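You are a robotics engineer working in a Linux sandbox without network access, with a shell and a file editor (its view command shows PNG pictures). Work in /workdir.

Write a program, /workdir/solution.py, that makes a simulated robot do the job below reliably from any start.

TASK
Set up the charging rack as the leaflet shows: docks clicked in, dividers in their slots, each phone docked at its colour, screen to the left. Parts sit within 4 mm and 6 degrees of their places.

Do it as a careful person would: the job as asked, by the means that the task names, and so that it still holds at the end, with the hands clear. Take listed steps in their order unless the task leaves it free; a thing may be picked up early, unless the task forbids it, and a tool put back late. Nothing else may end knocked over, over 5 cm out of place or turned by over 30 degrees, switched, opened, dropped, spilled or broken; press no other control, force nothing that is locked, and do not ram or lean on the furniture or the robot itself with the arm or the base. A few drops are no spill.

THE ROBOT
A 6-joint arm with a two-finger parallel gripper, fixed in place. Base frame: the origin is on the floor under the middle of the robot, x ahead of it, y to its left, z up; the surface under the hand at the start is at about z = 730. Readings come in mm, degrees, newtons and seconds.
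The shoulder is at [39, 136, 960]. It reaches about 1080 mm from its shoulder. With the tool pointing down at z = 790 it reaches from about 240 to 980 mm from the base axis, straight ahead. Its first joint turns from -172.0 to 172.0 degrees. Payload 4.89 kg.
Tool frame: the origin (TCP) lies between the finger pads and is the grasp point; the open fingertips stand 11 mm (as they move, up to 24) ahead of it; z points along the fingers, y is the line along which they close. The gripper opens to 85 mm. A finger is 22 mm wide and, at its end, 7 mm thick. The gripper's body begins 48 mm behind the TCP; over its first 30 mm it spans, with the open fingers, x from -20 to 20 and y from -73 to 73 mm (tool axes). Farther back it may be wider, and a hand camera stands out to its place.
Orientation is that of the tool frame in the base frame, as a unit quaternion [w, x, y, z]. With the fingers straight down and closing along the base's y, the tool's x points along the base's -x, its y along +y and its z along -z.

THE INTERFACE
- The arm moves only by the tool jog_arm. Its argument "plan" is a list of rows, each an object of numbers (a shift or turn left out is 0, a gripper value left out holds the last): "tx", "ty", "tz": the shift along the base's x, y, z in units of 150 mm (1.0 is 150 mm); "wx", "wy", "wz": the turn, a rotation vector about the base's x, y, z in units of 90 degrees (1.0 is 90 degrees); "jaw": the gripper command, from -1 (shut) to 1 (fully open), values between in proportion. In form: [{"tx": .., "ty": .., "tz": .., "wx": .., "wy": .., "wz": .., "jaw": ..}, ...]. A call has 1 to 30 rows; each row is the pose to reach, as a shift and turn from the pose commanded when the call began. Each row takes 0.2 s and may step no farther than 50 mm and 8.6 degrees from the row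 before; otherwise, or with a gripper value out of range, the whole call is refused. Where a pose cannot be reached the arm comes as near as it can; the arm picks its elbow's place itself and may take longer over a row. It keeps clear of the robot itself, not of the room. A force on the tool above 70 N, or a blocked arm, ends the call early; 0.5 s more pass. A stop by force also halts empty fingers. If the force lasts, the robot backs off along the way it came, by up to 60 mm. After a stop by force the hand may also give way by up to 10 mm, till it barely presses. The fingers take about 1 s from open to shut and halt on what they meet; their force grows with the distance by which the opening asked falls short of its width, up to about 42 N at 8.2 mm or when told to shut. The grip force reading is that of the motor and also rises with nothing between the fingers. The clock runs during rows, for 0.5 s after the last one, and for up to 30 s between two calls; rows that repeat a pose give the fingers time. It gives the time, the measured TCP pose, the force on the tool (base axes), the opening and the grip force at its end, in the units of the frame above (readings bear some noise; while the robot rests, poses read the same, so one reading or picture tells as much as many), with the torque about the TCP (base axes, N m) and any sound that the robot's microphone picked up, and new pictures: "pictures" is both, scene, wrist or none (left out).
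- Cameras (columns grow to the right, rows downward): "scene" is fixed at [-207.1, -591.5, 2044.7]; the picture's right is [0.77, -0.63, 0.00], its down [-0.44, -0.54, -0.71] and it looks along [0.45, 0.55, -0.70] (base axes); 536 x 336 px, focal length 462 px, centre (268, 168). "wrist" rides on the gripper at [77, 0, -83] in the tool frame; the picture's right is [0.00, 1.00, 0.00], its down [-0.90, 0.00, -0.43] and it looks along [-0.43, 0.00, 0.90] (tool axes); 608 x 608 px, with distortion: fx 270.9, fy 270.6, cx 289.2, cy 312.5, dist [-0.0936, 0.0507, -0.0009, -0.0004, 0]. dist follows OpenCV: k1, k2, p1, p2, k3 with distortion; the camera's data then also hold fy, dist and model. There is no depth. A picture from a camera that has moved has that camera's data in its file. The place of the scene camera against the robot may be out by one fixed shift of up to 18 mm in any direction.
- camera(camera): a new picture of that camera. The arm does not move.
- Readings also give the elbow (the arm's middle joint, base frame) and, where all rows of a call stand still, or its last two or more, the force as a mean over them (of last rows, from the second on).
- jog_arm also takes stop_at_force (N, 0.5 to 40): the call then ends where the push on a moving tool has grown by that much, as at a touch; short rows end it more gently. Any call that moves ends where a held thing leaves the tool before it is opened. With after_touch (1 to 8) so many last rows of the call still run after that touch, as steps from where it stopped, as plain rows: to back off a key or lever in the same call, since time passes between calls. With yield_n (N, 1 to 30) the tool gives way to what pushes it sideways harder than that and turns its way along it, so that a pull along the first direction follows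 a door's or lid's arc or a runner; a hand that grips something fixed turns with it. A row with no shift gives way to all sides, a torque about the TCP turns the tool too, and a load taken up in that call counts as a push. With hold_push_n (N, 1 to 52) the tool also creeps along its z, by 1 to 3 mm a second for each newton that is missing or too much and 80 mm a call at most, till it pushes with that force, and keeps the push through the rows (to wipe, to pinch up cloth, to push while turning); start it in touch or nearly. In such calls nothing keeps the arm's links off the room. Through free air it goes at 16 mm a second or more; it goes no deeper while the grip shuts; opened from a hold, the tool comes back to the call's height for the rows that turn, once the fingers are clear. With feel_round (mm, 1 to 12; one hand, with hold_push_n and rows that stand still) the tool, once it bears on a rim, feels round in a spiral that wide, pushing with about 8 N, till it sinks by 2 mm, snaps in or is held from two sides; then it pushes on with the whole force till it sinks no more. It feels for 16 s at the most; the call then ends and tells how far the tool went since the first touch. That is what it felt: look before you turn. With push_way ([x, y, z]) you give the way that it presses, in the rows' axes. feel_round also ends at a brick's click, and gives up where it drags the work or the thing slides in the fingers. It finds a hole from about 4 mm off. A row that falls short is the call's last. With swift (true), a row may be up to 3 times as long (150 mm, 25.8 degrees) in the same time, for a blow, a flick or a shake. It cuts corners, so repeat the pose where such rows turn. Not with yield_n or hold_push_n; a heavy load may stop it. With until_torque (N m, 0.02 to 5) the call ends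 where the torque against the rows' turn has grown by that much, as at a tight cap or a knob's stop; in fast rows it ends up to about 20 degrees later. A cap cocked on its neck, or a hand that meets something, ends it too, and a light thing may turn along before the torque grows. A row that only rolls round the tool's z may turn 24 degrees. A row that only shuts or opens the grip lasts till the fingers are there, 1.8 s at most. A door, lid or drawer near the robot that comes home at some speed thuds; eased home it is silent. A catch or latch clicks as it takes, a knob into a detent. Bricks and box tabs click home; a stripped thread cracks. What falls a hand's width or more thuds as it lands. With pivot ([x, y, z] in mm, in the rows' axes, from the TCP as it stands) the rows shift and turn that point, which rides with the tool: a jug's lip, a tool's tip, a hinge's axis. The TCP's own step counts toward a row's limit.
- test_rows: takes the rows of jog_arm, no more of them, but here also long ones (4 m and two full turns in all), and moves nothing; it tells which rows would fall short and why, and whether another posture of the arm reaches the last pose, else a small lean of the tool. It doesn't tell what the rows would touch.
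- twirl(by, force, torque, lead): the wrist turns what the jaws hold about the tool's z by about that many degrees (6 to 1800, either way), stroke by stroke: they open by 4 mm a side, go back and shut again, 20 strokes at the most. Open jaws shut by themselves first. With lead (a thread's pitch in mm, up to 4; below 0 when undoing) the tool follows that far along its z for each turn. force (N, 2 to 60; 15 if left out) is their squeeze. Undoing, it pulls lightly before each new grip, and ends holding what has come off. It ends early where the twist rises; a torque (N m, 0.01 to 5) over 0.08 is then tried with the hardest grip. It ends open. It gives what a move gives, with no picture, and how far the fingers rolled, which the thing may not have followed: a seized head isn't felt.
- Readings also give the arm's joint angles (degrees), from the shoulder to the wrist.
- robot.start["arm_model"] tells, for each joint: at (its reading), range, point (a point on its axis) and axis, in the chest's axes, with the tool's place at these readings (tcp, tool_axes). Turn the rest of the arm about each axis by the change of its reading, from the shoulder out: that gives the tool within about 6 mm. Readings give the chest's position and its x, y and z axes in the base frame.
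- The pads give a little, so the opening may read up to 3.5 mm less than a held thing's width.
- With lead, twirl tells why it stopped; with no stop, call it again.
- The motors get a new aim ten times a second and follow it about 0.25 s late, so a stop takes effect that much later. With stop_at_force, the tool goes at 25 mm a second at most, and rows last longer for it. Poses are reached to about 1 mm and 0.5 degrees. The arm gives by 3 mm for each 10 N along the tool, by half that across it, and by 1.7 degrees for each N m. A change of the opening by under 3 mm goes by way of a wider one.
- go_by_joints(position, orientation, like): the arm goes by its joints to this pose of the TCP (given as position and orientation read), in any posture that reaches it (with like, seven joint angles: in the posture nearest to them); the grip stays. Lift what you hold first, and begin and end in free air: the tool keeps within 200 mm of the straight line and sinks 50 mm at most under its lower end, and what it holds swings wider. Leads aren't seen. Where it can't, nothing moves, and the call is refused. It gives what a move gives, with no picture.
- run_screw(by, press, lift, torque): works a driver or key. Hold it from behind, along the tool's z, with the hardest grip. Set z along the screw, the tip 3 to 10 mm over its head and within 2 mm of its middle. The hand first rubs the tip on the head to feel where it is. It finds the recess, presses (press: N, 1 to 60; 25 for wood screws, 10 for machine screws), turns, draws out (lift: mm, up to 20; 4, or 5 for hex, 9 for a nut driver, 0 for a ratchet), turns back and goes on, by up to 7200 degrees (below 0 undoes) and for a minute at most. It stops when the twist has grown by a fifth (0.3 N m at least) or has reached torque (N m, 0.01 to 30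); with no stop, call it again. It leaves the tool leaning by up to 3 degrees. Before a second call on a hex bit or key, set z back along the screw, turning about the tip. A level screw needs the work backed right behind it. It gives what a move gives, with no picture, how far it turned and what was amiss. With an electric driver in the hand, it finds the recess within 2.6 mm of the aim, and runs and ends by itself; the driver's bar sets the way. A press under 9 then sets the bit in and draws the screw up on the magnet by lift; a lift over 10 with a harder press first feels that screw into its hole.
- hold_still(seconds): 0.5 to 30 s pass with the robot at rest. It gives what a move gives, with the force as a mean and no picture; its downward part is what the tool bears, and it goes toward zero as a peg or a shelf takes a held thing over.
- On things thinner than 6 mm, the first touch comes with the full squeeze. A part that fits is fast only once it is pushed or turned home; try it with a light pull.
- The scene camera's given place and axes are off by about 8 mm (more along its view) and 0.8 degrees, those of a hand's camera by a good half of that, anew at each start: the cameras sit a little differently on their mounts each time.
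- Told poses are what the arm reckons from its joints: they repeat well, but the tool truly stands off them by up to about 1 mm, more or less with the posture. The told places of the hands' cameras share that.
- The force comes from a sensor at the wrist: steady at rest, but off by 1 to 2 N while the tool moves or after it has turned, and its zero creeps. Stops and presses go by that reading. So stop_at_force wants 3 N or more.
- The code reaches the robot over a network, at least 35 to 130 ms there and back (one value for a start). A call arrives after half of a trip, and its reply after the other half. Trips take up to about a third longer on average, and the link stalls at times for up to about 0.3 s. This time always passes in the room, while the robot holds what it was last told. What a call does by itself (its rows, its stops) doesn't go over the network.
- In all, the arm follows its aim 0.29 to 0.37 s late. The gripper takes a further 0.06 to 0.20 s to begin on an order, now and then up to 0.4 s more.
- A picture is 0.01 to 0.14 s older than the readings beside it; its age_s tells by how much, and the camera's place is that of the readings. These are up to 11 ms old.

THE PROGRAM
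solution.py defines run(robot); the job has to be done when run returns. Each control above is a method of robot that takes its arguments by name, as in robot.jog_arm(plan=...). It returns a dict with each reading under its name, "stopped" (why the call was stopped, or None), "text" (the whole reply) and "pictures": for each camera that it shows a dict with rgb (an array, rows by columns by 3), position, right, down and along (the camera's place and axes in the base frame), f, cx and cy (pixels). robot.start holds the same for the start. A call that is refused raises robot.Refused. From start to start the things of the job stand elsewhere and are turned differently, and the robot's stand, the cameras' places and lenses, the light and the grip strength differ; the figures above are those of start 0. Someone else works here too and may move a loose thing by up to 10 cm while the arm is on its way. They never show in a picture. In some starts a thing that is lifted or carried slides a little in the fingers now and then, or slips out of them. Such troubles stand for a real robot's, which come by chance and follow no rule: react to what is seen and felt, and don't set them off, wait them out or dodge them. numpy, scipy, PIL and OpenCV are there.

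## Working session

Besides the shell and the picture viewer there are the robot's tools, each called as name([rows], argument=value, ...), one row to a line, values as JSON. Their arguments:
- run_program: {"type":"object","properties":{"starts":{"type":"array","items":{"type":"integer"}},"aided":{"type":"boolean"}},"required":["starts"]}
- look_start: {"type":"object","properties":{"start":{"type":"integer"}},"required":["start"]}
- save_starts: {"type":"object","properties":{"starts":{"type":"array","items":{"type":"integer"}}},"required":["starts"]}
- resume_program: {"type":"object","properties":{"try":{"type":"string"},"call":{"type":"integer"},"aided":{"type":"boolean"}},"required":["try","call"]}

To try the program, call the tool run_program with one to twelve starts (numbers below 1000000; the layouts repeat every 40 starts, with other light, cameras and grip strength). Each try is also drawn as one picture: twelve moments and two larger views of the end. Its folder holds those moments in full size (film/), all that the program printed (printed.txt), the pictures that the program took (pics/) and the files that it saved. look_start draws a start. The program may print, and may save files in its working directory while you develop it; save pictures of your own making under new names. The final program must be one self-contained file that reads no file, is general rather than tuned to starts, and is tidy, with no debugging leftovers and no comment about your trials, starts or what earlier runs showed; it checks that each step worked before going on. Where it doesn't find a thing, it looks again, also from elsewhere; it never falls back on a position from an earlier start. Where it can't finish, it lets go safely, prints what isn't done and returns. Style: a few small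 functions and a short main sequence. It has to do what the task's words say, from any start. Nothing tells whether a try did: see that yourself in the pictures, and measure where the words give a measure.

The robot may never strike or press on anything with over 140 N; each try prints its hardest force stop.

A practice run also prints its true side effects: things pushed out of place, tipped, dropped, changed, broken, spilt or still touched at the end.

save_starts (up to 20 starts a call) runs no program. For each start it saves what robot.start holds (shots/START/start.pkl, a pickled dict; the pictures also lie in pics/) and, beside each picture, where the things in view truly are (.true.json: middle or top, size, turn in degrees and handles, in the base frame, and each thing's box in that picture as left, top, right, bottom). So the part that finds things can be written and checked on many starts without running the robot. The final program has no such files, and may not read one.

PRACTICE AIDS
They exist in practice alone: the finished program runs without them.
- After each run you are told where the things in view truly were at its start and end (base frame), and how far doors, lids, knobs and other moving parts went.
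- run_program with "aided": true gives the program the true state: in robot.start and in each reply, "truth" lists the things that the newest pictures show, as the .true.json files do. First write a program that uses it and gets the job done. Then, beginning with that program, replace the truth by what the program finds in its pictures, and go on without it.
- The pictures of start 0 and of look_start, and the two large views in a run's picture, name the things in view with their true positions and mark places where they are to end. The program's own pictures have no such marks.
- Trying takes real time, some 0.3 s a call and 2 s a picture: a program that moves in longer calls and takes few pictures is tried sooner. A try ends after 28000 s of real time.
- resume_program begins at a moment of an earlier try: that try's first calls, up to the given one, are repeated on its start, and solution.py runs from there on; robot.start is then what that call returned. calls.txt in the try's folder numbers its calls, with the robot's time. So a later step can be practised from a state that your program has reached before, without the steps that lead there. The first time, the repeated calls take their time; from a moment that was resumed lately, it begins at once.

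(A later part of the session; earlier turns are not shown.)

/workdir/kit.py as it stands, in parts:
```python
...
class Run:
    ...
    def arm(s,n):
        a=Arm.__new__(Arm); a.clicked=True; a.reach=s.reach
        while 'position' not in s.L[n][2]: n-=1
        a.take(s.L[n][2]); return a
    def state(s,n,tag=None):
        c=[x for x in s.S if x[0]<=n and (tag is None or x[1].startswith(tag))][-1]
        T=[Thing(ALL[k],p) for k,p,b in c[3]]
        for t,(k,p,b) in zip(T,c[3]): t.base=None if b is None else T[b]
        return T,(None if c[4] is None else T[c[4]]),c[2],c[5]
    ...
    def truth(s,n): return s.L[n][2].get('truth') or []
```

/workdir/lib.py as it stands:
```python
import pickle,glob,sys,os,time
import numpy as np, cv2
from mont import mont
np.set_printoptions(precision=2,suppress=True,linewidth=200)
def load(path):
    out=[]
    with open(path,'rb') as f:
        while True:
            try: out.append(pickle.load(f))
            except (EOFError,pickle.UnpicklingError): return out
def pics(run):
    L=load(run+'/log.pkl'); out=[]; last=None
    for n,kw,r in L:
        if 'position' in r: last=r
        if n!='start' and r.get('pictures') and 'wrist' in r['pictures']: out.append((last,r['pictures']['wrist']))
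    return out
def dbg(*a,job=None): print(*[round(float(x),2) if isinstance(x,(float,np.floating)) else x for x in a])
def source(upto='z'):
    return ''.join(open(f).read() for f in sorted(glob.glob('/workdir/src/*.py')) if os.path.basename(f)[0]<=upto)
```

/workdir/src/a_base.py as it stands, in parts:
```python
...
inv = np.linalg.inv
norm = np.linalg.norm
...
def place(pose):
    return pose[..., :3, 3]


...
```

run_program(starts=[201,206,219,242,277,250], aided=true)

```text
start 201: the program ran to its end; ended at 1012 s after 384 calls; force stops 0; side effects: none; picture: runs/014_start201/film.png
truly, at the start (base frame, mm): black divider middle [470.0, -94.0, 766.0], turned 14.0 degrees; black divider middle [501.0, -87.0, 766.0], turned 14.0 degrees; black divider middle [532.0, -79.0, 766.0], turned 14.0 degrees; black divider middle [563.0, -72.0, 766.0], turned 14.0 degrees; black divider middle [594.0, -64.0, 766.0], turned 14.0 degrees; black divider middle [625.0, -56.0, 766.0], turned 14.0 degrees; black divider middle [656.0, -49.0, 766.0], turned 14.0 degrees; small red phone middle [582.0, 530.0, 796.0], turned -5.0 degrees; small blue phone middle [457.0, 540.0, 796.0], turned -5.0 degrees; small green phone middle [666.0, 523.0, 796.0], turned -5.0 degrees; small yellow phone middle [499.0, 536.0, 796.0], turned -5.0 degrees; small white phone middle [624.0, 526.0, 796.0], turned -5.0 degrees; small purple phone middle [541.0, 533.0, 796.0], turned -5.0 degrees; white dock middle [621.0, 437.0, 747.0], turned 83.0 degrees; white dock middle [701.0, 290.0, 756.0], turned -100.0 degrees; white dock middle [692.0, 241.0, 756.0], turned -100.0 degrees
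truly, at the end (base frame, mm): black divider middle [580.0, 71.0, 770.0], turned 90.0 degrees; black divider middle [580.0, 121.0, 770.0], turned 90.0 degrees; black divider middle [580.0, 171.0, 770.0], turned 90.0 degrees; black divider middle [580.0, 221.0, 770.0], turned 90.0 degrees; black divider middle [580.0, 271.0, 770.0], turned 90.0 degrees; black divider middle [580.0, 320.0, 770.0], turned 90.0 degrees; black divider middle [580.0, 369.0, 770.0], turned 90.0 degrees; small red phone middle [580.0, 345.0, 820.0], turned -90.0 degrees; small blue phone middle [580.0, 295.0, 820.0], turned -90.0 degrees; small green phone middle [580.0, 245.0, 820.0], turned -90.0 degrees; small yellow phone middle [580.0, 195.0, 820.0], turned -90.0 degrees; small white phone middle [580.0, 145.0, 820.0], turned -90.0 degrees; small purple phone middle [580.0, 95.0, 820.0], turned -90.0 degrees; white dock middle [580.0, 345.0, 759.0], turned 90.0 degrees; white dock middle [580.0, 295.0, 759.0], turned -90.0 degrees; white dock middle [580.0, 245.0, 759.0], turned -90.0 degrees
The rack is set up.

start 206: the program ran to its end; ended at 1375 s after 473 calls; force stops 0; side effects: none; picture: runs/014_start206/film.png
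truly, at the start (base frame, mm): black divider middle [592.0, 58.0, 766.0], turned -9.0 degrees; black divider middle [624.0, 53.0, 766.0], turned -9.0 degrees; black divider middle [655.0, 48.0, 766.0], turned -9.0 degrees; black divider middle [687.0, 43.0, 766.0], turned -9.0 degrees; black divider middle [719.0, 38.0, 766.0], turned -9.0 degrees; black divider middle [750.0, 34.0, 766.0], turned -9.0 degrees; black divider middle [782.0, 29.0, 766.0], turned -9.0 degrees; small red phone middle [661.0, 636.0, 796.0], turned 31.0 degrees; small blue phone middle [553.0, 572.0, 796.0], turned 31.0 degrees; small green phone middle [734.0, 679.0, 796.0], turned 31.0 degrees; small yellow phone middle [589.0, 594.0, 796.0], turned 31.0 degrees; small white phone middle [697.0, 658.0, 796.0], turned 31.0 degrees; small purple phone middle [625.0, 615.0, 796.0], turned 31.0 degrees; white dock middle [861.0, 621.0, 739.0], turned -120.0 degrees; white dock middle [837.0, 506.0, 756.0], turned -93.0 degrees; white dock middle [835.0, 456.0, 756.0], turned -93.0 degrees
truly, at the end (base frame, mm): black divider middle [680.0, 519.0, 770.0], turned 90.0 degrees; black divider middle [680.0, 470.0, 770.0], turned 90.0 degrees; black divider middle [680.0, 419.0, 770.0], turned 90.0 degrees; black divider middle [680.0, 369.0, 770.0], turned 90.0 degrees; black divider middle [680.0, 319.0, 770.0], turned 90.0 degrees; black divider middle [680.0, 269.0, 770.0], turned 90.0 degrees; black divider middle [680.0, 219.0, 770.0], turned 90.0 degrees; small red phone middle [680.0, 495.0, 820.0], turned -90.0 degrees; small blue phone middle [680.0, 445.0, 820.0], turned -90.0 degrees; small green phone middle [680.0, 395.0, 820.0], turned -90.0 degrees; small yellow phone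 middle [680.0, 345.0, 820.0], turned -90.0 degrees; small white phone middle [680.0, 295.0, 820.0], turned -90.0 degrees; small purple phone middle [680.0, 245.0, 820.0], turned -90.0 degrees; white dock middle [680.0, 495.0, 759.0], turned -90.0 degrees; white dock middle [680.0, 445.0, 759.0], turned -90.0 degrees; white dock middle [680.0, 395.0, 759.0], turned -90.0 degrees
Looking again: the divider is not in the fingers
Looking again: the divider has moved
Looking again: no divider can be grasped
Looking again: no divider can be grasped
Looking again: no divider can be grasped
Looking again: no divider can be grasped
Stopped because no divider can be grasped. Not in the rack: 1 x divider

start 219: the program ran to its end; ended at 1061 s after 383 calls; force stops 0; side effects: none; picture: runs/014_start219/film.png
truly, at the start (base frame, mm): black divider middle [724.0, 14.0, 766.0], turned -1.0 degrees; black divider middle [756.0, 14.0, 766.0], turned -1.0 degrees; black divider middle [788.0, 13.0, 766.0], turned -1.0 degrees; black divider middle [820.0, 13.0, 766.0], turned -1.0 degrees; black divider middle [852.0, 13.0, 766.0], turned -1.0 degrees; black divider middle [884.0, 12.0, 766.0], turned -1.0 degrees; black divider middle [916.0, 12.0, 766.0], turned -1.0 degrees; small red phone middle [837.0, 540.0, 796.0], turned 5.0 degrees; small blue phone middle [711.0, 528.0, 796.0], turned 5.0 degrees; small green phone middle [920.0, 548.0, 796.0], turned 5.0 degrees; small yellow phone middle [753.0, 532.0, 796.0], turned 5.0 degrees; small white phone middle [879.0, 544.0, 796.0], turned 5.0 degrees; small purple phone middle [795.0, 536.0, 796.0], turned 5.0 degrees; white dock middle [882.0, 445.0, 747.0], turned 127.0 degrees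; white dock middle [837.0, 328.0, 756.0], turned -95.0 degrees; white dock middle [833.0, 278.0, 756.0], turned -95.0 degrees
truly, at the end (base frame, mm): black divider middle [730.0, 419.0, 770.0], turned 90.0 degrees; black divider middle [730.0, 370.0, 770.0], turned 90.0 degrees; black divider middle [730.0, 319.0, 770.0], turned 90.0 degrees; black divider middle [730.0, 269.0, 770.0], turned 90.0 degrees; black divider middle [730.0, 219.0, 770.0], turned 90.0 degrees; black divider middle [730.0, 170.0, 770.0], turned 90.0 degrees; black divider middle [730.0, 119.0, 770.0], turned 90.0 degrees; small red phone middle [730.0, 395.0, 820.0], turned -90.0 degrees; small blue phone middle [730.0, 345.0, 820.0], turned -90.0 degrees; small green phone middle [730.0, 295.0, 820.0], turned -90.0 degrees; small yellow phone middle [730.0, 245.0, 820.0], turned -89.0 degrees; small white phone middle [730.0, 195.0, 820.0], turned -90.0 degrees; small purple phone middle [730.0, 145.0, 820.0], turned -90.0 degrees; white dock middle [730.0, 395.0, 759.0], turned 90.0 degrees; white dock middle [730.0, 295.0, 759.0], turned -90.0 degrees; white dock middle [730.0, 245.0, 759.0], turned -90.0 degrees
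The rack is set up.

start 242: the program ran to its end; ended at 1277 s after 434 calls; force stops 0; side effects: none; picture: runs/014_start242/film.png
truly, at the start (base frame, mm): black divider middle [561.0, 21.0, 766.0], turned 0.0 degrees; black divider middle [593.0, 22.0, 766.0], turned 0.0 degrees; black divider middle [625.0, 22.0, 766.0], turned 0.0 degrees; black divider middle [657.0, 22.0, 766.0], turned 0.0 degrees; black divider middle [689.0, 22.0, 766.0], turned 0.0 degrees; black divider middle [721.0, 22.0, 766.0], turned 0.0 degrees; black divider middle [753.0, 22.0, 766.0], turned 0.0 degrees; small red phone middle [799.0, 585.0, 796.0], turned 21.0 degrees; small blue phone middle [682.0, 539.0, 796.0], turned 21.0 degrees; small green phone middle [877.0, 616.0, 796.0], turned 21.0 degrees; small yellow phone middle [721.0, 554.0, 796.0], turned 21.0 degrees; small white phone middle [838.0, 600.0, 796.0], turned 21.0 degrees; small purple phone middle [760.0, 570.0, 796.0], turned 21.0 degrees; white dock middle [821.0, 403.0, 748.0], turned -40.0 degrees; white dock middle [808.0, 313.0, 756.0], turned -82.0 degrees; white dock middle [815.0, 264.0, 756.0], turned -82.0 degrees
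truly, at the end (base frame, mm): black divider middle [501.0, 269.0, 761.0], turned -90.0 degrees; black divider middle [680.0, 169.0, 770.0], turned 90.0 degrees; black divider middle [680.0, 219.0, 770.0], turned 90.0 degrees; black divider middle [680.0, 269.0, 770.0], turned 90.0 degrees; black divider middle [680.0, 320.0, 770.0], turned 90.0 degrees; black divider middle [680.0, 369.0, 770.0], turned 90.0 degrees; black divider middle [680.0, 419.0, 770.0], turned 90.0 degrees; small red phone middle [799.0, 585.0, 796.0], turned 21.0 degrees; small blue phone middle [682.0, 539.0, 796.0], turned 21.0 degrees; small green phone middle [877.0, 616.0, 796.0], turned 21.0 degrees; small yellow phone middle [721.0, 554.0, 796.0], turned 21.0 degrees; small white phone middle [838.0, 600.0, 796.0], turned 21.0 degrees; small purple phone middle [760.0, 570.0, 796.0], turned 21.0 degrees; white dock middle [680.0, 395.0, 759.0], turned -90.0 degrees; white dock middle [680.0, 295.0, 759.0], turned -90.0 degrees; white dock middle [680.0, 245.0, 759.0], turned -90.0 degrees
Looking again: the divider does not go in
Looking again: the divider does not go in
Looking again: no divider can be grasped
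Looking again: no divider can be grasped
Looking again: no divider can be grasped
Looking again: no divider can be grasped
Stopped because no divider can be grasped. Not in the rack: 1 x divider, 1 x red phone, 1 x blue phone, 1 x green phone, 1 x yellow phone, 1 x white phone, 1 x purple phone

start 277: the program ran to its end; ended at 1041 s after 375 calls; force stops 0; side effects: none; picture: runs/014_start277/film.png
truly, at the start (base frame, mm): black divider middle [579.0, 100.0, 766.0], turned 15.0 degrees; black divider middle [610.0, 108.0, 766.0], turned 15.0 degrees; black divider middle [641.0, 116.0, 766.0], turned 15.0 degrees; black divider middle [672.0, 124.0, 766.0], turned 15.0 degrees; black divider middle [703.0, 132.0, 766.0], turned 15.0 degrees; black divider middle [734.0, 140.0, 766.0], turned 15.0 degrees; black divider middle [765.0, 148.0, 766.0], turned 15.0 degrees; small red phone middle [674.0, 680.0, 796.0], turned -5.0 degrees; small blue phone middle [548.0, 692.0, 796.0], turned -5.0 degrees; small green phone middle [757.0, 672.0, 796.0], turned -5.0 degrees; small yellow phone middle [590.0, 688.0, 796.0], turned -5.0 degrees; small white phone middle [715.0, 676.0, 796.0], turned -5.0 degrees; small purple phone middle [632.0, 684.0, 796.0], turned -5.0 degrees; white dock middle [789.0, 584.0, 747.0], turned 158.0 degrees; white dock middle [897.0, 577.0, 739.0], turned 1.0 degrees; white dock middle [837.0, 509.0, 756.0], turned -94.0 degrees
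truly, at the end (base frame, mm): black divider middle [680.0, 271.0, 770.0], turned 90.0 degrees; black divider middle [680.0, 320.0, 770.0], turned 90.0 degrees; black divider middle [680.0, 370.0, 770.0], turned 90.0 degrees; black divider middle [680.0, 421.0, 770.0], turned 90.0 degrees; black divider middle [680.0, 470.0, 770.0], turned 90.0 degrees; black divider middle [680.0, 520.0, 770.0], turned 90.0 degrees; black divider middle [680.0, 571.0, 770.0], turned 90.0 degrees; small red phone middle [680.0, 545.0, 820.0], turned -90.0 degrees; small blue phone middle [680.0, 495.0, 820.0], turned -90.0 degrees; small green phone middle [680.0, 445.0, 820.0], turned -90.0 degrees; small yellow phone middle [680.0, 395.0, 820.0], turned -90.0 degrees; small white phone middle [680.0, 345.0, 820.0], turned -90.0 degrees; small purple phone middle [680.0, 295.0, 820.0], turned -90.0 degrees; white dock middle [680.0, 545.0, 759.0], turned 90.0 degrees; white dock middle [680.0, 395.0, 759.0], turned 90.0 degrees; white dock middle [680.0, 445.0, 759.0], turned -90.0 degrees
The rack is set up.

start 250: the program ran to its end; ended at 1254 s after 412 calls; force stops 0; side effects: none; picture: runs/014_start250/film.png
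truly, at the start (base frame, mm): black divider middle [660.0, 39.0, 766.0], turned -4.0 degrees; black divider middle [692.0, 37.0, 766.0], turned -4.0 degrees; black divider middle [724.0, 35.0, 766.0], turned -4.0 degrees; black divider middle [756.0, 33.0, 766.0], turned -4.0 degrees; black divider middle [788.0, 30.0, 766.0], turned -4.0 degrees; black divider middle [820.0, 28.0, 766.0], turned -4.0 degrees; black divider middle [852.0, 26.0, 766.0], turned -4.0 degrees; small red phone middle [763.0, 609.0, 796.0], turned -4.0 degrees; small blue phone middle [637.0, 617.0, 796.0], turned -4.0 degrees; small green phone middle [847.0, 604.0, 796.0], turned -4.0 degrees; small yellow phone middle [679.0, 614.0, 796.0], turned -4.0 degrees; small white phone middle [805.0, 606.0, 796.0], turned -4.0 degrees; small purple phone middle [721.0, 612.0, 796.0], turned -4.0 degrees; white dock middle [751.0, 539.0, 739.0], turned -54.0 degrees; white dock middle [792.0, 446.0, 756.0], turned -77.0 degrees; white dock middle [803.0, 397.0, 756.0], turned -77.0 degrees
truly, at the end (base frame, mm): black divider middle [680.0, 471.0, 770.0], turned 90.0 degrees; black divider middle [680.0, 420.0, 770.0], turned 90.0 degrees; black divider middle [680.0, 370.0, 770.0], turned 90.0 degrees; black divider middle [680.0, 320.0, 770.0], turned 90.0 degrees; black divider middle [680.0, 271.0, 770.0], turned 90.0 degrees; black divider middle [680.0, 220.0, 770.0], turned 90.0 degrees; black divider middle [500.0, 318.0, 761.0], turned 90.0 degrees; small red phone middle [763.0, 609.0, 796.0], turned -4.0 degrees; small blue phone middle [637.0, 617.0, 796.0], turned -4.0 degrees; small green phone middle [847.0, 604.0, 796.0], turned -4.0 degrees; small yellow phone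 middle [679.0, 614.0, 796.0], turned -4.0 degrees; small white phone middle [805.0, 607.0, 796.0], turned -4.0 degrees; small purple phone middle [721.0, 612.0, 796.0], turned -4.0 degrees; white dock middle [680.0, 445.0, 759.0], turned -90.0 degrees; white dock middle [680.0, 345.0, 759.0], turned -90.0 degrees; white dock middle [680.0, 295.0, 759.0], turned -90.0 degrees
Looking again: the divider does not go in
Looking again: the divider has moved
Looking again: the divider has moved
Looking again: the divider has moved
Looking again: the divider has moved
Looking again: the divider has moved
Stopped because the divider has moved. Not in the rack: 1 x divider, 1 x red phone, 1 x blue phone, 1 x green phone, 1 x yellow phone, 1 x white phone, 1 x purple phone
```

```bash
cd /workdir; cat show.py; grep -n "TROUBLE\|review\|loose\|rivals" runs/014_start206/debug.txt | cut -c1-170 | head -80
```

```text
import sys,re
# show.py run [from to] : compact debug log
run=sys.argv[1]; a,b=(int(sys.argv[2]),int(sys.argv[3])) if len(sys.argv)>3 else (0,9999)
skip=sys.argv[4].split(',') if len(sys.argv)>4 else ['review ','before ','holder','stock','loose',' [ ','rivals']
for l in open(run+'/debug.txt'):
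    m=re.match(r'\[(\d+) t=([\d.]+|None) cpu=(\d+)\] (.*)',l)
    if not m or not a<=int(m[1])<=b or any(m[4].startswith(s) for s in skip): continue
    t=re.sub(r' +',' ',m[4]).replace('[ ','[').replace(' ]',']')
    t=re.sub(r'(-?\d+\.\d+)',lambda x:('%.1f'%float(x[1])).replace('-0.0','0').replace('.0','') if abs(float(x[1]))>1.0 or '[' in t[:x.start()] and t[:x.start()].count('[')>t[:x.start()].count(']') else x[1],t)
    t=t.replace('stopped in row 2: ','').replace('; the commanded pose is now the measured one','').replace('it sank and bears again, or is held from two sides','SANK')
    print(m[1],t[:200])
11:[25 t=50.3 cpu=37] loose 0.92 3015.48 [ 0.92  0.91 -0.21] [3015.48  515.09 -306.69]
12:[25 t=50.3 cpu=40] rivals [2804. 2433. 2360. 1893. 1973. 2000.  839. 1092.]
74:[156 t=416.9 cpu=62] review blue phone [552.22 572.56 795.91] 0.34
75:[156 t=416.9 cpu=62] review yellow phone [588.34 593.98 795.9 ] 0.74
76:[156 t=416.9 cpu=63] review purple phone [624.47 615.4  795.89] 0.79
77:[156 t=416.9 cpu=63] review red phone [660.6  636.82 795.88] 0.57
78:[156 t=416.9 cpu=63] review white phone [696.72 658.24 795.87] 0.49
79:[156 t=416.9 cpu=64] review green phone [732.85 679.66 795.86] 0.67
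80:[156 t=416.9 cpu=64] review divider [592.45  58.66 765.86] 0.54
81:[156 t=416.9 cpu=64] review divider [624.09  53.9  765.85] 0.81
82:[156 t=416.9 cpu=65] review divider [655.74  49.14 765.84] 0.7
83:[156 t=416.9 cpu=65] review divider [687.38  44.38 765.83] 0.73
84:[156 t=416.9 cpu=65] review divider [719.03  39.62 765.82] 0.82
85:[156 t=416.9 cpu=66] review divider [750.67  34.86 765.81] 0.9
86:[156 t=416.9 cpu=66] review divider [782.31  30.1  765.8 ] 0.82
87:[156 t=416.9 cpu=66] reviewed
132:[245 t=674.4 cpu=79] TROUBLE the divider is not in the fingers
136:[263 t=716.4 cpu=93] review blue phone [552.22 572.56 795.91] 0.44
137:[263 t=716.4 cpu=94] review yellow phone [588.34 593.98 795.9 ] 0.74
138:[263 t=716.4 cpu=94] review purple phone [624.47 615.4  795.89] 0.79
139:[263 t=716.4 cpu=95] review red phone [660.6  636.82 795.88] 0.57
140:[263 t=716.4 cpu=95] review white phone [696.72 658.24 795.87] 0.51
141:[263 t=716.4 cpu=96] review green phone [732.85 679.66 795.86] 0.68
142:[263 t=716.4 cpu=97] review divider [679.54 520.77 770.33] 0.29
143:[263 t=716.4 cpu=97] review divider [679.66 470.77 770.28] 0.69
144:[263 t=716.4 cpu=98] review divider [679.77 420.77 770.23] 0.6
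145:[263 t=716.4 cpu=98] review divider [679.88 370.77 770.18] 0.68
146:[263 t=716.4 cpu=99] review divider [680.   320.77 770.13] 0.81
147:[263 t=716.4 cpu=100] review divider [782.07  30.68 765.52] 0.86
148:[263 t=716.4 cpu=106] loose 0.78 5091.49 [0.4  0.79 0.66] [2130.83 3389.31 3263.66]
149:[263 t=716.4 cpu=106] reviewed
166:[305 t=833.4 cpu=114] review blue phone [552.22 572.56 795.91] 0.37
167:[305 t=833.4 cpu=114] review yellow phone [588.34 593.98 795.9 ] 0.75
168:[305 t=833.4 cpu=115] review purple phone [624.47 615.4  795.89] 0.8
169:[305 t=833.4 cpu=115] review red phone [660.6  636.82 795.88] 0.56
170:[305 t=833.4 cpu=115] review white phone [696.72 658.24 795.87] 0.5
171:[305 t=833.4 cpu=116] review green phone [732.85 679.66 795.86] 0.68
172:[305 t=833.4 cpu=116] review divider [679.54 520.77 770.33] 0.29
173:[305 t=833.4 cpu=117] review divider [679.66 470.77 770.28] 0.69
174:[305 t=833.4 cpu=117] review divider [679.77 420.77 770.23] 0.6
175:[305 t=833.4 cpu=117] review divider [679.88 370.77 770.18] 0.69
176:[305 t=833.4 cpu=118] review divider [680.   320.77 770.13] 0.84
177:[305 t=833.4 cpu=118] review divider [680.22 220.77 770.02] 0.61
178:[305 t=833.4 cpu=118] review divider [680.11 270.77 770.08] 0.9
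179:[305 t=833.4 cpu=118] reviewed
230:[416 t=1151.4 cpu=139] review blue phone [679.76 445.72 820.26] 0.75
231:[416 t=1151.4 cpu=139] review yellow phone [679.99 345.72 820.15] 0.85
232:[416 t=1151.4 cpu=139] review purple phone [680.22 245.72 820.05] 0.64
233:[416 t=1151.4 cpu=140] review red phone [679.65 495.72 820.31] 0.68
234:[416 t=1151.4 cpu=140] review white phone [680.11 295.72 820.1 ] 0.5
235:[416 t=1151.4 cpu=140] review green phone [679.88 395.72 820.2 ] 0.54
236:[416 t=1151.4 cpu=141] review divider [679.54 520.77 770.33] 0.77
237:[416 t=1151.4 cpu=141] review divider [679.66 470.77 770.28] 0.63
238:[416 t=1151.4 cpu=142] review divider [679.77 420.77 770.23] 0.72
239:[416 t=1151.4 cpu=142] review divider [679.88 370.77 770.18] 0.47
240:[416 t=1151.4 cpu=142] review divider [680.   320.77 770.13] 0.8
241:[416 t=1151.4 cpu=142] review divider [680.22 220.77 770.02] -0.04
242:[416 t=1151.4 cpu=143] review divider [680.11 270.77 770.08] 0.48
243:[416 t=1151.4 cpu=145] loose 0.7 779.77 [0.7  0.43 0.73] [779.77 603.08 632.07]
244:[416 t=1151.4 cpu=145] rivals [108. 163.  75. 120.]
245:[416 t=1151.4 cpu=145] reviewed
249:[419 t=1175.1 cpu=154] TROUBLE the divider has moved
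253:[432 t=1204.8 cpu=162] review blue phone [679.76 445.72 820.26] 0.75
254:[432 t=1204.8 cpu=163] review yellow phone [679.99 345.72 820.15] 0.85
255:[432 t=1204.8 cpu=163] review purple phone [680.22 245.72 820.05] 0.7
256:[432 t=1204.8 cpu=163] review red phone [679.65 495.72 820.31] 0.7
257:[432 t=1204.8 cpu=164] review white phone [680.11 295.72 820.1 ] 0.5
258:[432 t=1204.8 cpu=164] review green phone [679.88 395.72 820.2 ] 0.55
259:[432 t=1204.8 cpu=165] review divider [679.54 520.77 770.33] 0.77
260:[432 t=1204.8 cpu=165] review divider [679.66 470.77 770.28] 0.61
261:[432 t=1204.8 cpu=165] review divider [679.77 420.77 770.23] 0.7
262:[432 t=1204.8 cpu=165] review divider [679.88 370.77 770.18] 0.42
263:[432 t=1204.8 cpu=166] review divider [680.   320.77 770.13] 0.8
264:[432 t=1204.8 cpu=166] review divider [680.11 270.77 770.08] 0.37
265:[432 t=1204.8 cpu=169] loose 0.6 1797.33 [0.42 0.6  0.88] [1115.26 1797.33 1757.19]
266:[432 t=1204.8 cpu=169] rivals [392. 305. 341. 320.]
267:[432 t=1204.8 cpu=169] reviewed
268:[432 t=1204.8 cpu=185] TROUBLE no divider can be grasped
269:[442 t=1244.9 cpu=188] review blue phone [679.76 445.72 820.26] 0.75
270:[442 t=1244.9 cpu=189] review yellow phone [679.99 345.72 820.15] 0.85
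```

```bash
cd /workdir && for s in 201 206 219 242 277 250; do echo == $s; grep "pressed" runs/014_start$s/debug.txt | sed 's/.*pressed//' | awk '{printf "%s:%s%s ", $1,$2,($3=="True"?"":"F")}'; echo; grep "lowered" runs/014_start$s/debug.txt | wc -l; done
```

```text
== 201
10:-0.17 10:-0.49 10:-0.4 10:-0.52 10:-0.44 10:-1.15 10:-0.71 10:-0.83 10:-0.64 10:-0.56 10:-0.88 10:-0.89 10:-0.91 10:-0.27 10:-0.39 10:-0.5 10:-0.32 10:-0.54 10:-0.75 
69
== 206
10:-0.62 10:-0.87 10:-0.72 10:-0.57 10:-0.62 10:-0.67 10:-0.85 10:-1.1 10:-1.15 10:-1.2 10:-0.94 10:-0.79 10:-0.94 10:-0.82 10:-0.77 10:-0.62 10:-0.67 10:-0.62 10:-0.57 
67
== 219
10:-0.73 10:-0.62 10:-0.81 10:-0.8 10:-1.09 10:-1.28 10:-0.88 10:-1.07 10:-0.76 10:-1.06 10:-1.35 10:-1.44 10:-1.53 10:-0.53 10:-0.72 10:-0.81 10:-0.7 10:-0.89 10:-0.98 
63
== 242
10:-0.56 10:-0.34 10:-0.32 10:-0.31 10:-0.29 10:-0.37 10:-0.67 10:-0.75 10:-0.83 10:-0.41 10:-0.8 10:-0.48 
92
== 277
10:-1.11 10:-0.97 10:-0.84 10:-0.7 10:-0.56 10:-0.53 10:-1.33 10:-1.19 10:-0.95 10:-1.02 10:-0.98 10:-1.05 10:-0.91 10:-0.81 10:-0.77 10:-0.94 10:-0.6 10:-0.56 10:-0.53 
60
== 250
10:-0.2 10:-0.44 10:-0.29 10:-0.23 10:-0.57 10:-0.72 10:-0.38 10:-0.32 10:-0.66 10:-0.61 10:-0.55 10:-0.6 
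64
```

```bash
cd /workdir && ls -la --time-style=full-iso solution.py runs/014_start*/log.pkl runs/014_start*/film.png runs/014_start*/state.pkl | cut -c24-; ls runs | tail -12
```

```text
t  1606581 1970-01-01 00:00:00.000000000 +0000 runs/014_start201/film.png
t 54227965 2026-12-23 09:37:45.719511421 +0000 runs/014_start201/log.pkl
t   203135 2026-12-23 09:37:39.909464771 +0000 runs/014_start201/state.pkl
t  1518601 1970-01-01 00:00:00.000000000 +0000 runs/014_start206/film.png
t 96690942 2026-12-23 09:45:04.529540182 +0000 runs/014_start206/log.pkl
t   262025 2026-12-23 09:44:57.717445109 +0000 runs/014_start206/state.pkl
t  1468899 1970-01-01 00:00:00.000000000 +0000 runs/014_start219/film.png
t 55328180 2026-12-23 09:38:52.097461529 +0000 runs/014_start219/log.pkl
t   213128 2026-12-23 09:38:46.745461769 +0000 runs/014_start219/state.pkl
t  1628808 1970-01-01 00:00:00.000000000 +0000 runs/014_start242/film.png
t 79969720 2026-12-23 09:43:03.085900574 +0000 runs/014_start242/log.pkl
t   175324 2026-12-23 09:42:57.901450490 +0000 runs/014_start242/state.pkl
t  1422622 1970-01-01 00:00:00.000000000 +0000 runs/014_start250/film.png
t 93154269 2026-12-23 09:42:30.359108981 +0000 runs/014_start250/log.pkl
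t   225320 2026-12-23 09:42:24.665451982 +0000 runs/014_start250/state.pkl
t  1895240 1970-01-01 00:00:00.000000000 +0000 runs/014_start277/film.png
t 55287449 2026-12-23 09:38:51.468943563 +0000 runs/014_start277/log.pkl
t   213119 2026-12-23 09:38:45.933461805 +0000 runs/014_start277/state.pkl
t    66491 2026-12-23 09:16:48.321594265 +0000 solution.py
012_start161
012_start162
012_start166
012_start179
013_start162
013_start179
014_start201
014_start206
014_start219
014_start242
014_start250
014_start277
```

```bash
cd /workdir && python show.py runs/014_start206 225 250; echo; python show.py runs/014_start242 225 345 | head -70
```

```text
226 gripped 4.1 [-0.2 0. 0.1 0. -0.2 0.]
229 lowered 5 [-0.5 0.5 0.1 0.1 -0.1 0.1] True
231 lowered 5 [0.1 0.2 -0.9 0.2 0.2 0.1] True
232 lowered 8 [0 0.2 -0.9 0.2 0.2 0.1] True
236 pressed 10 -0.94 True
237 grasp divider [751.4 34 765.1] True 4 20 [0. -0. 33.4] [-98.2 0. 0] [0.1 -0.1 0.1]
239 at pick divider [751.3 33.9 765.5 0 0 81.7] 0.73 0.93
242 gripped 4.1 [0.8 0. 0.3 0. 0.1 -0.]
245 TROUBLE the divider is not in the fingers

227 lowered 5 [-0.2 0.3 0 0.4 -0.2 -0.1] True
229 lowered 5 [-0.6 0.2 11.6 0.2 0.3 -0.1] True
231 lowered 5 [0.1 -0.1 11.7 0.4 -0.1 0] True
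233 lowered 5 [-0.5 0.6 -1.2 -0.1 -0.1 -0.1] True
234 lowered 8 [-0.4 0.4 -1.1 0.5 0.1 -0.1] True
238 pressed 10 -0.48 True
239 grasp divider [563.1 22 765.2] True 4 20 [0. -0. 34.4] [-89.6 0 0] [0.2 0. 0]
241 at pick divider [563.2 21.9 765.4 0 0 90.6] 0.72 0.92
244 gripped 3.8 [0.5 0. 0.4 0. -0.1 -0.]
247 lowered 5 [-0.3 0.2 -0.1 0.1 0 0.2] True
249 lowered 5 [-0.9 -0.3 12. 0.1 0 0.2] True
251 lowered 5 [-0.2 -0.2 11.9 0.1 0.1 0.2] True
253 lowered 5 [-0.8 -0.4 12.1 -0.2 0 0.1] True
255 lowered 5 [-0.5 0.6 12.1 0.4 0 0.1] True
257 lowered 5 [-0.1 -0.3 11.9 -0.2 0 0.1] True
259 lowered 5 [0.4 0.3 12.1 0.4 0 0.1] True
261 lowered 5 [-0.7 -0.3 12. -0.3 0 0.1] True
263 lowered 5 [0.4 0.5 12.1 0.2 0 0.1] True
265 lowered 5 [-0.1 -0.6 12.1 -0.3 0 0.1] True
267 lowered 5 [-0.5 0.6 12. 0.2 0.1 0] True
269 lowered 5 [0.7 0.4 12.1 0.2 -0.1 0.1] True
271 lowered 5 [-0.3 -0.2 11.9 -0.3 0 -0.4] True
273 lowered 5 [0.1 0.4 11.9 0.2 0 0.1] True
275 lowered 5 [0.4 -0.2 12. -0.3 -0.2 -0.4] True
277 lowered 5 [-0.5 0.6 12.1 0.2 0 0.1] True
279 lowered 5 [0.2 -0.3 12.1 -0.2 -0.1 0] True
281 lowered 5 [0 0.4 12 -0.2 0.1 -0.2] True
283 lowered 5 [0.1 0.4 12.1 0.4 -0.2 0.1] True
285 lowered 5 [-0.3 -0.2 12 0.1 -0.1 -0.1] True
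287 lowered 5 [-0.5 -0.5 11.9 0.1 -0.1 -0.1] True
289 lowered 5 [-0.7 -0.2 12.2 -0.3 0.1 0.1] True
291 lowered 5 [0 -0.2 12.2 0.4 -0.2 -0.3] True
293 lowered 5 [0.4 0.4 11.9 0 -0.2 0.1] True
293 TROUBLE the divider does not go in
296 lowered 5 [-0.1 -0.1 -0.5 0. 0.1 -0.] True
308 followed [0. 0. 0. -0. -0. -0.]
308 followed [0.1 -0.8 0. -0. 0. -0.3]
308 followed [0 -0.4 0. 0. 0. 0]
316 reviewed
316 grasp divider [500.9 242.5 731.8] True 70 85 [-0. -18 -12] [-89.5 45. -0.] [-89.8 -45 0.]
318 at pick divider [501 242.4 731.6 -0.5 127.1 -127] 0.59 0.84
321 gripped 70 [-0.3 0. -0.1 -0. -0.2 0.]
324 lowered 5 [-0.4 -0.4 -2.5 -0.1 0.2 0.1] True
326 lowered 5 [0.1 0.3 -11.8 0 -0.1 0] True
328 lowered 5 [-0.8 -0.1 -11.8 0 -0.1 0] True
330 lowered 5 [-0.8 0.6 -11.9 0 -0.1 0] True
332 lowered 5 [0.3 0 -11.8 0 -0.1 0] True
334 lowered 5 [-0.5 0.2 -11.9 0 -0.1 0] True
336 lowered 5 [-0.7 0.1 -11.9 -0.1 -0.2 0] True
338 lowered 5 [-0.3 0.2 -12 0 -0.2 0] True
340 lowered 5 [-0.2 -0.4 -11.9 0 0 0] True
342 lowered 5 [-0.1 -0.8 -11.9 0.1 -0.1 0.1] True
344 lowered 5 [-0.3 0 -11.8 -0.4 -0.1 0] True
```

```bash
cd /workdir && cat tr.py kit.py pv.py py; ./py tr.py runs/014_start242 divider 238 300 | head -40
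```

```text
from lib import *
# tr.py run name from to: truth changes of things
run,name=sys.argv[1:3]; a,b=(int(sys.argv[3]),int(sys.argv[4])) if len(sys.argv)>4 else (0,9999)
seen=set()
for n,(c,kw,r) in enumerate(load(run+'/log.pkl')):
    if n>b: break
    for t in r.get('truth') or []:
        k=(t['name'],tuple(np.round(np.array(t['centre'])/4)),round(t['tilt']/5))
        if name in t['name'] and k not in seen:
            seen.add(k)
            if n>=a: print(n,t['name'],t['centre'],t['yaw'],t['tilt'],t['size'])
    if n>=a and r.get('stopped') and 'as was asked' not in r['stopped'] and 'it sank' not in r['stopped']: print(n,'STOP',r['stopped'][:120],r['position'],r['ft_force'])
import sys; sys.path.insert(0,'/workdir')
from lib import *
exec(compile(source(os.environ.get('UPTO','y')),'SRC','exec'))
def views(run,mount=np.eye(4),which=None):
    a=Arm.__new__(Arm); out=[]
    P=pics(run)
    for last,p in (P if which is None else [P[k] for k in which]):
        a.take(last); out.append(View(p,mount,a.tool,a.gap))
    return out
def draw(view,things,scale=1,crop=None,known=None):
    im=cv2.resize(view.image[...,::-1].astype(np.uint8),None,fx=scale,fy=scale,interpolation=cv2.INTER_CUBIC)
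    for t in things:
        p=outline(view,t,solids_of(set(known or things)-{t}))[0]
        for u,v in view.pixels(p): cv2.circle(im,(int(((u+.5)*scale-.5)*16),int(((v+.5)*scale-.5)*16)),10,(255,0,255),-1,cv2.LINE_AA,4)
    return im if crop is None else im[int(crop[1]*scale):int(crop[3]*scale),int(crop[0]*scale):int(crop[2]*scale)]
def around_crop(view,things,point,size=70,out=300,known=None):
    s=out/(2*size); im=draw(view,things,s,known=known); u,v=(view.pixels(np.array(point,float))*s).astype(int)
    im=cv2.copyMakeBorder(im,out,out,out,out,cv2.BORDER_CONSTANT); u=np.clip(u,-out//2,im.shape[1]-2*out+out//2); v=np.clip(v,-out//2,im.shape[0]-2*out+out//2)
    return im[v+out-out//2:v+out+out//2,u+out-out//2:u+out+out//2]
def classes(v):
    pal=np.array([(150,200,150),(40,90,140),(160,140,130),(255,255,255),(120,120,120),(0,0,0),(60,0,60),(0,0,255),(255,0,0),(0,160,0),(0,255,255),(255,0,160),(0,128,255)],np.uint8)
    c=v.like[:12].argmax(0); c[v.like[:12].max(0)<0]=12; return pal[c]
ALL=[RACK,DOCK,DIVIDER,LEAFLET,*PHONES,HOLDERS[0],HOLDERS[2],HOLDERS[1]]
def pack(things): return [(ALL.index(t.shape),t.pose) for t in things]
def unpack(rows): return [Thing(ALL[k],p) for k,p in rows]
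class Run:
    def __init__(s,name):
        s.dir=name if os.path.isdir(name) else glob.glob('runs/*'+name)[-1]
        s.L=load(s.dir+'/log.pkl'); s.S=load(s.dir+'/state.pkl'); s.reach=Reach(s.L[0][2])
    def arm(s,n):
        a=Arm.__new__(Arm); a.clicked=True; a.reach=s.reach
        while 'position' not in s.L[n][2]: n-=1
        a.take(s.L[n][2]); return a
    def state(s,n,tag=None):
        c=[x for x in s.S if x[0]<=n and (tag is None or x[1].startswith(tag))][-1]
        T=[Thing(ALL[k],p) for k,p,b in c[3]]
        for t,(k,p,b) in zip(T,c[3]): t.base=None if b is None else T[b]
        return T,(None if c[4] is None else T[c[4]]),c[2],c[5]
    def view(s,n):
        a=s.arm(n); return View(s.L[n][2]['pictures']['wrist'],s.S[0][2],a.tool,a.gap)
    def shots(s,a,b): return [n for n in range(a,min(b+1,len(s.L))) if s.L[n][0]=='camera']
    def truth(s,n): return s.L[n][2].get('truth') or []
from kit import *
# pv.py run n n n ... : pictures with the model's outline
R=Run(sys.argv[1]); ims=[]
for n in sys.argv[2:]:
    v=R.view(int(n.rstrip('r'))); T=R.state(int(n.rstrip('r')))[0]
    v.image=np.clip(255*(v.image/255)**0.7,0,255)
    im=draw(v,[] if n.endswith('r') else [t for t in T if t.shape is not LEAFLET],1.2,(60,60,520,440),T)
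    cv2.putText(im,n,(5,20),0,0.6,(0,255,255),2); ims.append(im)
mont(ims,min(3,len(ims)),'tmp/m.png')
#!/bin/sh
cd /workdir; PYTHONPATH=/workdir:$PYTHONPATH exec python -W ignore "$@"
245 black divider [563.0, 22.0, 808.0] 1.0 0 [4.0, 70.0, 62.0]
246 black divider [681.0, 114.0, 813.0] 90.0 0 [4.0, 70.0, 62.0]
247 black divider [681.0, 114.0, 783.0] 90.0 0 [4.0, 70.0, 62.0]
248 black divider [680.0, 121.0, 786.0] 90.0 0 [4.0, 70.0, 62.0]
251 black divider [683.0, 121.0, 783.0] 90.0 0 [4.0, 70.0, 62.0]
256 black divider [681.0, 123.0, 786.0] 90.0 0 [4.0, 70.0, 62.0]
260 black divider [683.0, 123.0, 786.0] 90.0 0 [4.0, 70.0, 62.0]
268 black divider [677.0, 122.0, 786.0] 90.0 0 [4.0, 70.0, 62.0]
282 black divider [686.0, 122.0, 786.0] 90.0 0 [4.0, 70.0, 62.0]
288 black divider [679.0, 117.0, 786.0] 90.0 0 [4.0, 70.0, 62.0]
294 black divider [675.0, 120.0, 803.0] 90.0 0 [4.0, 70.0, 62.0]
295 black divider [501.0, 270.0, 803.0] 90.0 0 [4.0, 70.0, 62.0]
296 black divider [501.0, 270.0, 761.0] 90.0 0 [4.0, 70.0, 62.0]
297 black divider [501.0, 266.0, 761.0] 90.0 8 [4.0, 70.0, 62.0]
298 black divider [501.0, 241.0, 732.0] 90.0 90 [4.0, 70.0, 62.0]
```

```bash
cd /workdir && cat > tmp/t5.py <<'E'
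from kit import *
R=Run(sys.argv[1]); a,b=int(sys.argv[2]),int(sys.argv[3]); name=sys.argv[4]
np.set_printoptions(precision=1,suppress=True,linewidth=200)
for n in range(a,b+1):
    c,kw,r=R.L[n]
    if 'position' not in r: continue
    p=np.array(r['position'])
    T=[t for t in R.truth(n) if name in t['name']]
    t=min(T,key=lambda t:norm(np.array(t['centre'])-p)) if T else {}
    print(n,p,'F',np.array(r['ft_force']),'gap',r['finger_gap'],r['grasp_force'],t.get('centre'),t.get('yaw'),t.get('tilt'),(r['stopped'] or '')[:50],r.get('heard') or '')
E
./py tmp/t5.py 014_start242 226 268 divider; ./py - <<'E'
from kit import *
R=Run('014_start242'); print([ (t['name'],t['centre'],t['size']) for t in R.truth(0) if 'rack' in t['name']]); print(R.state(240)[0][0].pose.round(3))
E
```

```text
226 [681.2 164.1 847.7] F [-3.3 -1.4  1.6] gap 3.8 37.8 [681.0, 164.0, 814.0] 90.0 0  
227 [681.2 164.  817.1] F [ 1.1 -0.1 -0.2] gap 3.8 37.5 [681.0, 163.0, 783.0] 90.0 0 stopped in row 22: the force on the tool changed b 
228 [680.2 170.8 819.6] F [ 0.5 -0.9  0.2] gap 3.8 37.7 [680.0, 171.0, 786.0] 90.0 0  
229 [681.3 171.1 816.7] F [-0.3  0.2  0.9] gap 3.8 37.8 [682.0, 171.0, 783.0] 90.0 0 stopped in row 12: the force on the tool changed b 
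230 [682.3 171.3 820. ] F [-0.6 -0.2 -0.6] gap 3.8 37.8 [683.0, 171.0, 786.0] 91.0 0  
231 [682.5 171.4 816.8] F [0.2 0.3 1.1] gap 3.8 37.1 [683.0, 171.0, 783.0] 90.0 0 stopped in row 12: the force on the tool changed b 
232 [679.4 170.9 820.3] F [ 0.4 -0.3  0.3] gap 3.8 38.1 [680.0, 171.0, 786.0] 90.0 0  
233 [679.7 170.5 803.9] F [-0.7  0.5  0.4] gap 3.8 37.9 [680.0, 170.0, 770.0] 90.0 0 stopped in row 24: the force on the tool changed b 
234 [679.5 171.  804. ] F [ 1.9 -0.5  0.8] gap 3.8 38.0 [680.0, 171.0, 770.0] 90.0 0 stopped in row 9: the force on the tool changed by 
235 [678.7 171.5 803.8] F [ 0.3  0.5 -0.7] gap 19.9 0.0 [680.0, 169.0, 770.0] 90.0 3  
236 [678.6 171.5 859. ] F [0.3 0.1 0.3] gap 19.9 0.0 [680.0, 169.0, 770.0] 90.0 3  
237 [680.6 171.7 841.4] F [ 1.1 -0.4  1.1] gap 0.0 34.0 [680.0, 169.0, 770.0] 90.0 3  
238 [681.1 170.7 825.2] F [-0.5 -0.4  0.8] gap 0.0 34.1 [680.0, 169.0, 770.0] 90.0 3 stopped in row 9: the force on the tool changed by 
239 [679.8 171.7 850.5] F [-0.5 -0.2 -1.6] gap 0.0 33.4 [680.0, 169.0, 770.0] 90.0 3  
240 [563.   21.6 854.2] F [ 1.   2.8 -2.1] gap 19.9 0.1 [563.0, 21.0, 766.0] 0.0 0  
242 [563.4  21.4 835.1] F [ 1.1  2.  -1.4] gap 19.9 0.1 [563.0, 21.0, 766.0] 0.0 0  
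243 [563.2  22.3 799.3] F [0.4 0.8 0.5] gap 19.9 0.0 [563.0, 21.0, 766.0] 0.0 0  
244 [563.2  22.3 799.4] F [0.7 0.9 0.5] gap 3.8 38.2 [563.0, 21.0, 766.0] 1.0 0  
245 [562.7  22.4 841.5] F [ 0.  -1.1 -0.5] gap 3.8 37.6 [563.0, 22.0, 808.0] 1.0 0  
246 [680.5 114.1 846.7] F [-2.5 -2.6  1.1] gap 3.8 37.8 [681.0, 114.0, 813.0] 90.0 0  
247 [680.6 114.  816.4] F [-0.1 -0.6  0.9] gap 3.8 38.0 [681.0, 114.0, 783.0] 90.0 0 stopped in row 21: the force on the tool changed b 
248 [679.5 120.8 819.4] F [ 0.9  0.2 -0.4] gap 3.8 38.0 [680.0, 121.0, 786.0] 90.0 0  
249 [681.2 121.5 816.4] F [ 0.4 -0.3  0.1] gap 3.8 37.4 [682.0, 121.0, 783.0] 90.0 0 stopped in row 12: the force on the tool changed b 
250 [681.9 120.9 819.2] F [-1.  -0.2 -0.3] gap 3.8 38.0 [682.0, 120.0, 786.0] 90.0 0  
251 [682.2 121.4 816.3] F [-0.6  0.8  0.4] gap 3.8 37.6 [683.0, 121.0, 783.0] 90.0 0 stopped in row 10: the force on the tool changed b 
252 [677.9 121.1 819.2] F [ 1.3 -0.4 -0.2] gap 3.8 38.0 [679.0, 121.0, 786.0] 90.0 0  
253 [679.4 121.4 816.5] F [0.2 0.6 1.2] gap 3.8 37.6 [680.0, 121.0, 783.0] 90.0 0 stopped in row 10: the force on the tool changed b 
254 [679.8 119.  818.8] F [-1.4 -0.7  0. ] gap 3.8 37.5 [681.0, 119.0, 785.0] 90.0 0  
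255 [680.8 119.  816.5] F [ 1.1 -0.3  0.3] gap 3.8 38.0 [681.0, 119.0, 783.0] 90.0 0 stopped in row 10: the force on the tool changed b 
256 [680.3 123.2 819. ] F [-0.1  0.1 -1. ] gap 3.8 37.4 [681.0, 123.0, 786.0] 90.0 0  
257 [680.4 123.  816.3] F [ 0.  -0.2  1.6] gap 3.8 38.2 [681.0, 123.0, 783.0] 90.0 0 stopped in row 12: the force on the tool changed b 
258 [681.8 119.2 819.1] F [-0.6  0.3 -1.2] gap 3.8 38.5 [682.0, 119.0, 786.0] 90.0 0  
259 [681.6 119.3 816.5] F [-0.1  0.5  1. ] gap 3.8 37.7 [682.0, 119.0, 783.0] 90.0 0 stopped in row 8: the force on the tool changed by 
260 [682.5 122.9 819.2] F [ 0.1 -0.7 -1. ] gap 3.8 38.1 [683.0, 123.0, 786.0] 90.0 0  
261 [682.7 122.9 816.4] F [0.  0.1 0.9] gap 3.8 37.9 [683.0, 123.0, 783.0] 90.0 0 stopped in row 12: the force on the tool changed b 
262 [678.2 119.2 819.2] F [ 1.1 -1.1  0.3] gap 3.8 37.6 [679.0, 119.0, 786.0] 90.0 0  
263 [678.2 119.  816.5] F [-1.  -0.4  1.1] gap 3.8 38.4 [679.0, 119.0, 783.0] 90.0 0 stopped in row 10: the force on the tool changed b 
264 [678.7 123.2 818.9] F [ 0.6  1.1 -0.8] gap 3.8 37.8 [679.0, 123.0, 785.0] 90.0 0  
265 [678.7 123.2 816.5] F [-0.6 -0.4  1.4] gap 3.8 37.5 [679.0, 123.0, 783.0] 90.0 0 stopped in row 12: the force on the tool changed b 
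266 [683.7 120.7 819.1] F [-0.1 -0.4 -0.6] gap 3.8 37.8 [684.0, 120.0, 786.0] 90.0 0  
267 [684.2 120.7 816.4] F [ 1.7 -0.2  0.9] gap 3.8 37.8 [685.0, 120.0, 783.0] 90.0 0 stopped in row 11: the force on the tool changed b 
268 [676.5 121.8 819.1] F [-1.1  0.5 -1.1] gap 3.8 38.0 [677.0, 122.0, 786.0] 90.0 0  
[]
[[  1.    -0.    -0.   680.24]
 [  0.     1.    -0.   271.13]
 [  0.     0.     1.   751.5 ]
 [  0.     0.     0.     1.  ]]
```

```bash
cd /workdir && cat > tmp/pk.py <<'E'
from kit import *
import re
np.set_printoptions(precision=1,suppress=True,linewidth=220)
out={}
for d in sorted(glob.glob('runs/%s_*'%sys.argv[1])):
    R=Run(d); rack=R.S[0][3][0][1]; seq=[]; kind=None; ends=[]
    for l in open(d+'/debug.txt'):
        m=re.match(r'\[(\d+) [^\]]*\] (.*)',l)
        if not m: continue
        n=int(m[1]); t=m[2]
        if t.startswith('grasp'): kind=t.split('[')[0].split()[-1]; seq=[]
        if t.startswith('lowered'):
            v=np.array(t.split('[')[1].split(']')[0].split(),float); seq.append((n,float(t.split()[1]),v))
            if float(t.split()[1])==8:
                H=dict(dock=21,divider=31,phone=61)[kind]
                def bottom(n,ref):
                    a=R.arm(n).tool; r=R.arm(ref).tool
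                    p=np.r_[place(r)[:2],0]; p[2]=dict(dock=742,divider=739,phone=759)[kind]
                    return (a@inv(r)@np.r_[p,1])[:2]-p[:2]
                fails=[bottom(k,n) for k,f,v in seq[1:-2]]
                ok=bottom(seq[-2][0]-1,n)
                out.setdefault(kind,[[],[]]); out[kind][0]+=fails; out[kind][1].append(ok)
                g=seq[-1][2]; ends.append(f"{kind[1]}{len(fails)}")
    print(d,rack[:3,3],*ends)
for k,(f,o) in out.items():
    print(k,'fails',*[np.array(x) for x in f if np.abs(x).max()<3])
E
./py tmp/pk.py 014; python show.py runs/014_start250 205 300 | cut -c1-110| awk '!/lowered 5/ || NR%4==0' | head -50
```

```text
runs/014_start201 [580.5 219.1 750.5] o0 o0 o0 o0 o0 o0 i4 i0 i0 i0 i0 i0 i2 h0 h2 h2 h0 h0 h2
runs/014_start206 [679.9 370.8 751.2] o4 o3 o0 o0 o0 o0 i0 i0 i0 i0 i0 i0 i0 h0 h2 h0 h0 h0 h0
runs/014_start219 [729.8 270.3 751.4] o0 o0 o0 o0 o0 o0 i0 i0 i0 i0 i0 i0 i2 h0 h0 h0 h0 h3 h0
runs/014_start242 [680.2 271.1 751.5] o0 o0 o0 o0 o0 o0 i0 i0 i0 i2 i2 i2
runs/014_start250 [680.6 319.8 751.7] o2 o0 o0 o0 o0 o0 i0 i0 i0 i0 i0 i0
runs/014_start277 [679.7 419.8 750.9] o0 o0 o0 o0 o0 o0 i0 i0 i0 i0 i0 i0 i0 h0 h0 h2 h0 h0 h0
dock fails [1.1 0.4] [0.4 2.8] [ 0.9 -1.8] [2.2 0. ] [-0.6  1.2] [1.7 0.7] [-2.   0.2] [-0.8 -0.9] [-0.7 -2.3]
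divider fails [ 0.1 -1.5] [ 1.2 -1.7] [-2.5 -1.2] [ 0.1 -2.5] [1.1 0.3] [ 2.7 -0.1] [0.9 0.3] [0.9 1.3] [1.2 0.5] [2.1 0.4] [2.9 0.5]
phone fails [ 1.1 -0.3] [2.  0.5] [0.8 0. ] [ 2.5 -0.3] [ 1.2 -1.1] [2.3 0.1] [ 1.  -0.2] [2.5 0.5] [1.2 1. ] [ 0.7 -1.2] [0.7 2.3] [ 1.3 -0.2] [ 2.7 -0.2]
205 lowered 8 [-0.2 -0.2 -0.9 -0.1 0.1 0.2] True
209 pressed 10 -0.61 True
210 grasp divider [790.3 29.9 765.8] True 4 20 [0. -0. 34.4] [-93 0 0] [0.4 0.1 -0.1]
212 at pick divider [791.1 29.5 765.5 0 0.1 87] 0.75 0.9
215 gripped 4 [0.6 -0. -0.6 0. 0 0.]
221 lowered 8 [-0.2 -0.2 -1. 0.2 0.1 0] True
225 pressed 10 -0.55 True
226 grasp divider [823 27.8 765.5] True 4 20 [0. -0. 34.4] [-93 0 0] [0.4 0.1 -0.1]
228 at pick divider [824.6 27.6 766 0 0.1 87.1] 0.71 0.92
231 gripped 4 [-0.1 -0. -0.5 0. 0.2 0.]
237 lowered 8 [0.2 -0.3 -1.2 -0.1 0 0] True
241 pressed 10 -0.6 True
242 grasp divider [856.5 25.9 766] True 4 20 [0. -0. 34.4] [-92.9 0 -0.1] [0.4 0.1 -0.1]
244 at pick divider [856.8 26.1 766.7 0.1 0.1 87] 0.66 0.92
247 gripped 4 [-0.2 -0. -0.3 -0. -0.4 -0.]
250 lowered 5 [-0.3 0.4 0.9 0.3 -0.1 -0.2] True
258 lowered 5 [-0.7 -0.3 11.9 -0.2 -0.1 0.2] True
266 lowered 5 [0 -0.2 12.1 0.2 -0.3 0] True
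274 lowered 5 [0 -0.2 11.9 0.2 0 0] True
282 lowered 5 [0.1 -0.4 12 -0.1 0.2 0.3] True
290 lowered 5 [-0.1 -0.1 12 -0.1 -0.2 -0.1] True
296 TROUBLE the divider does not go in
```

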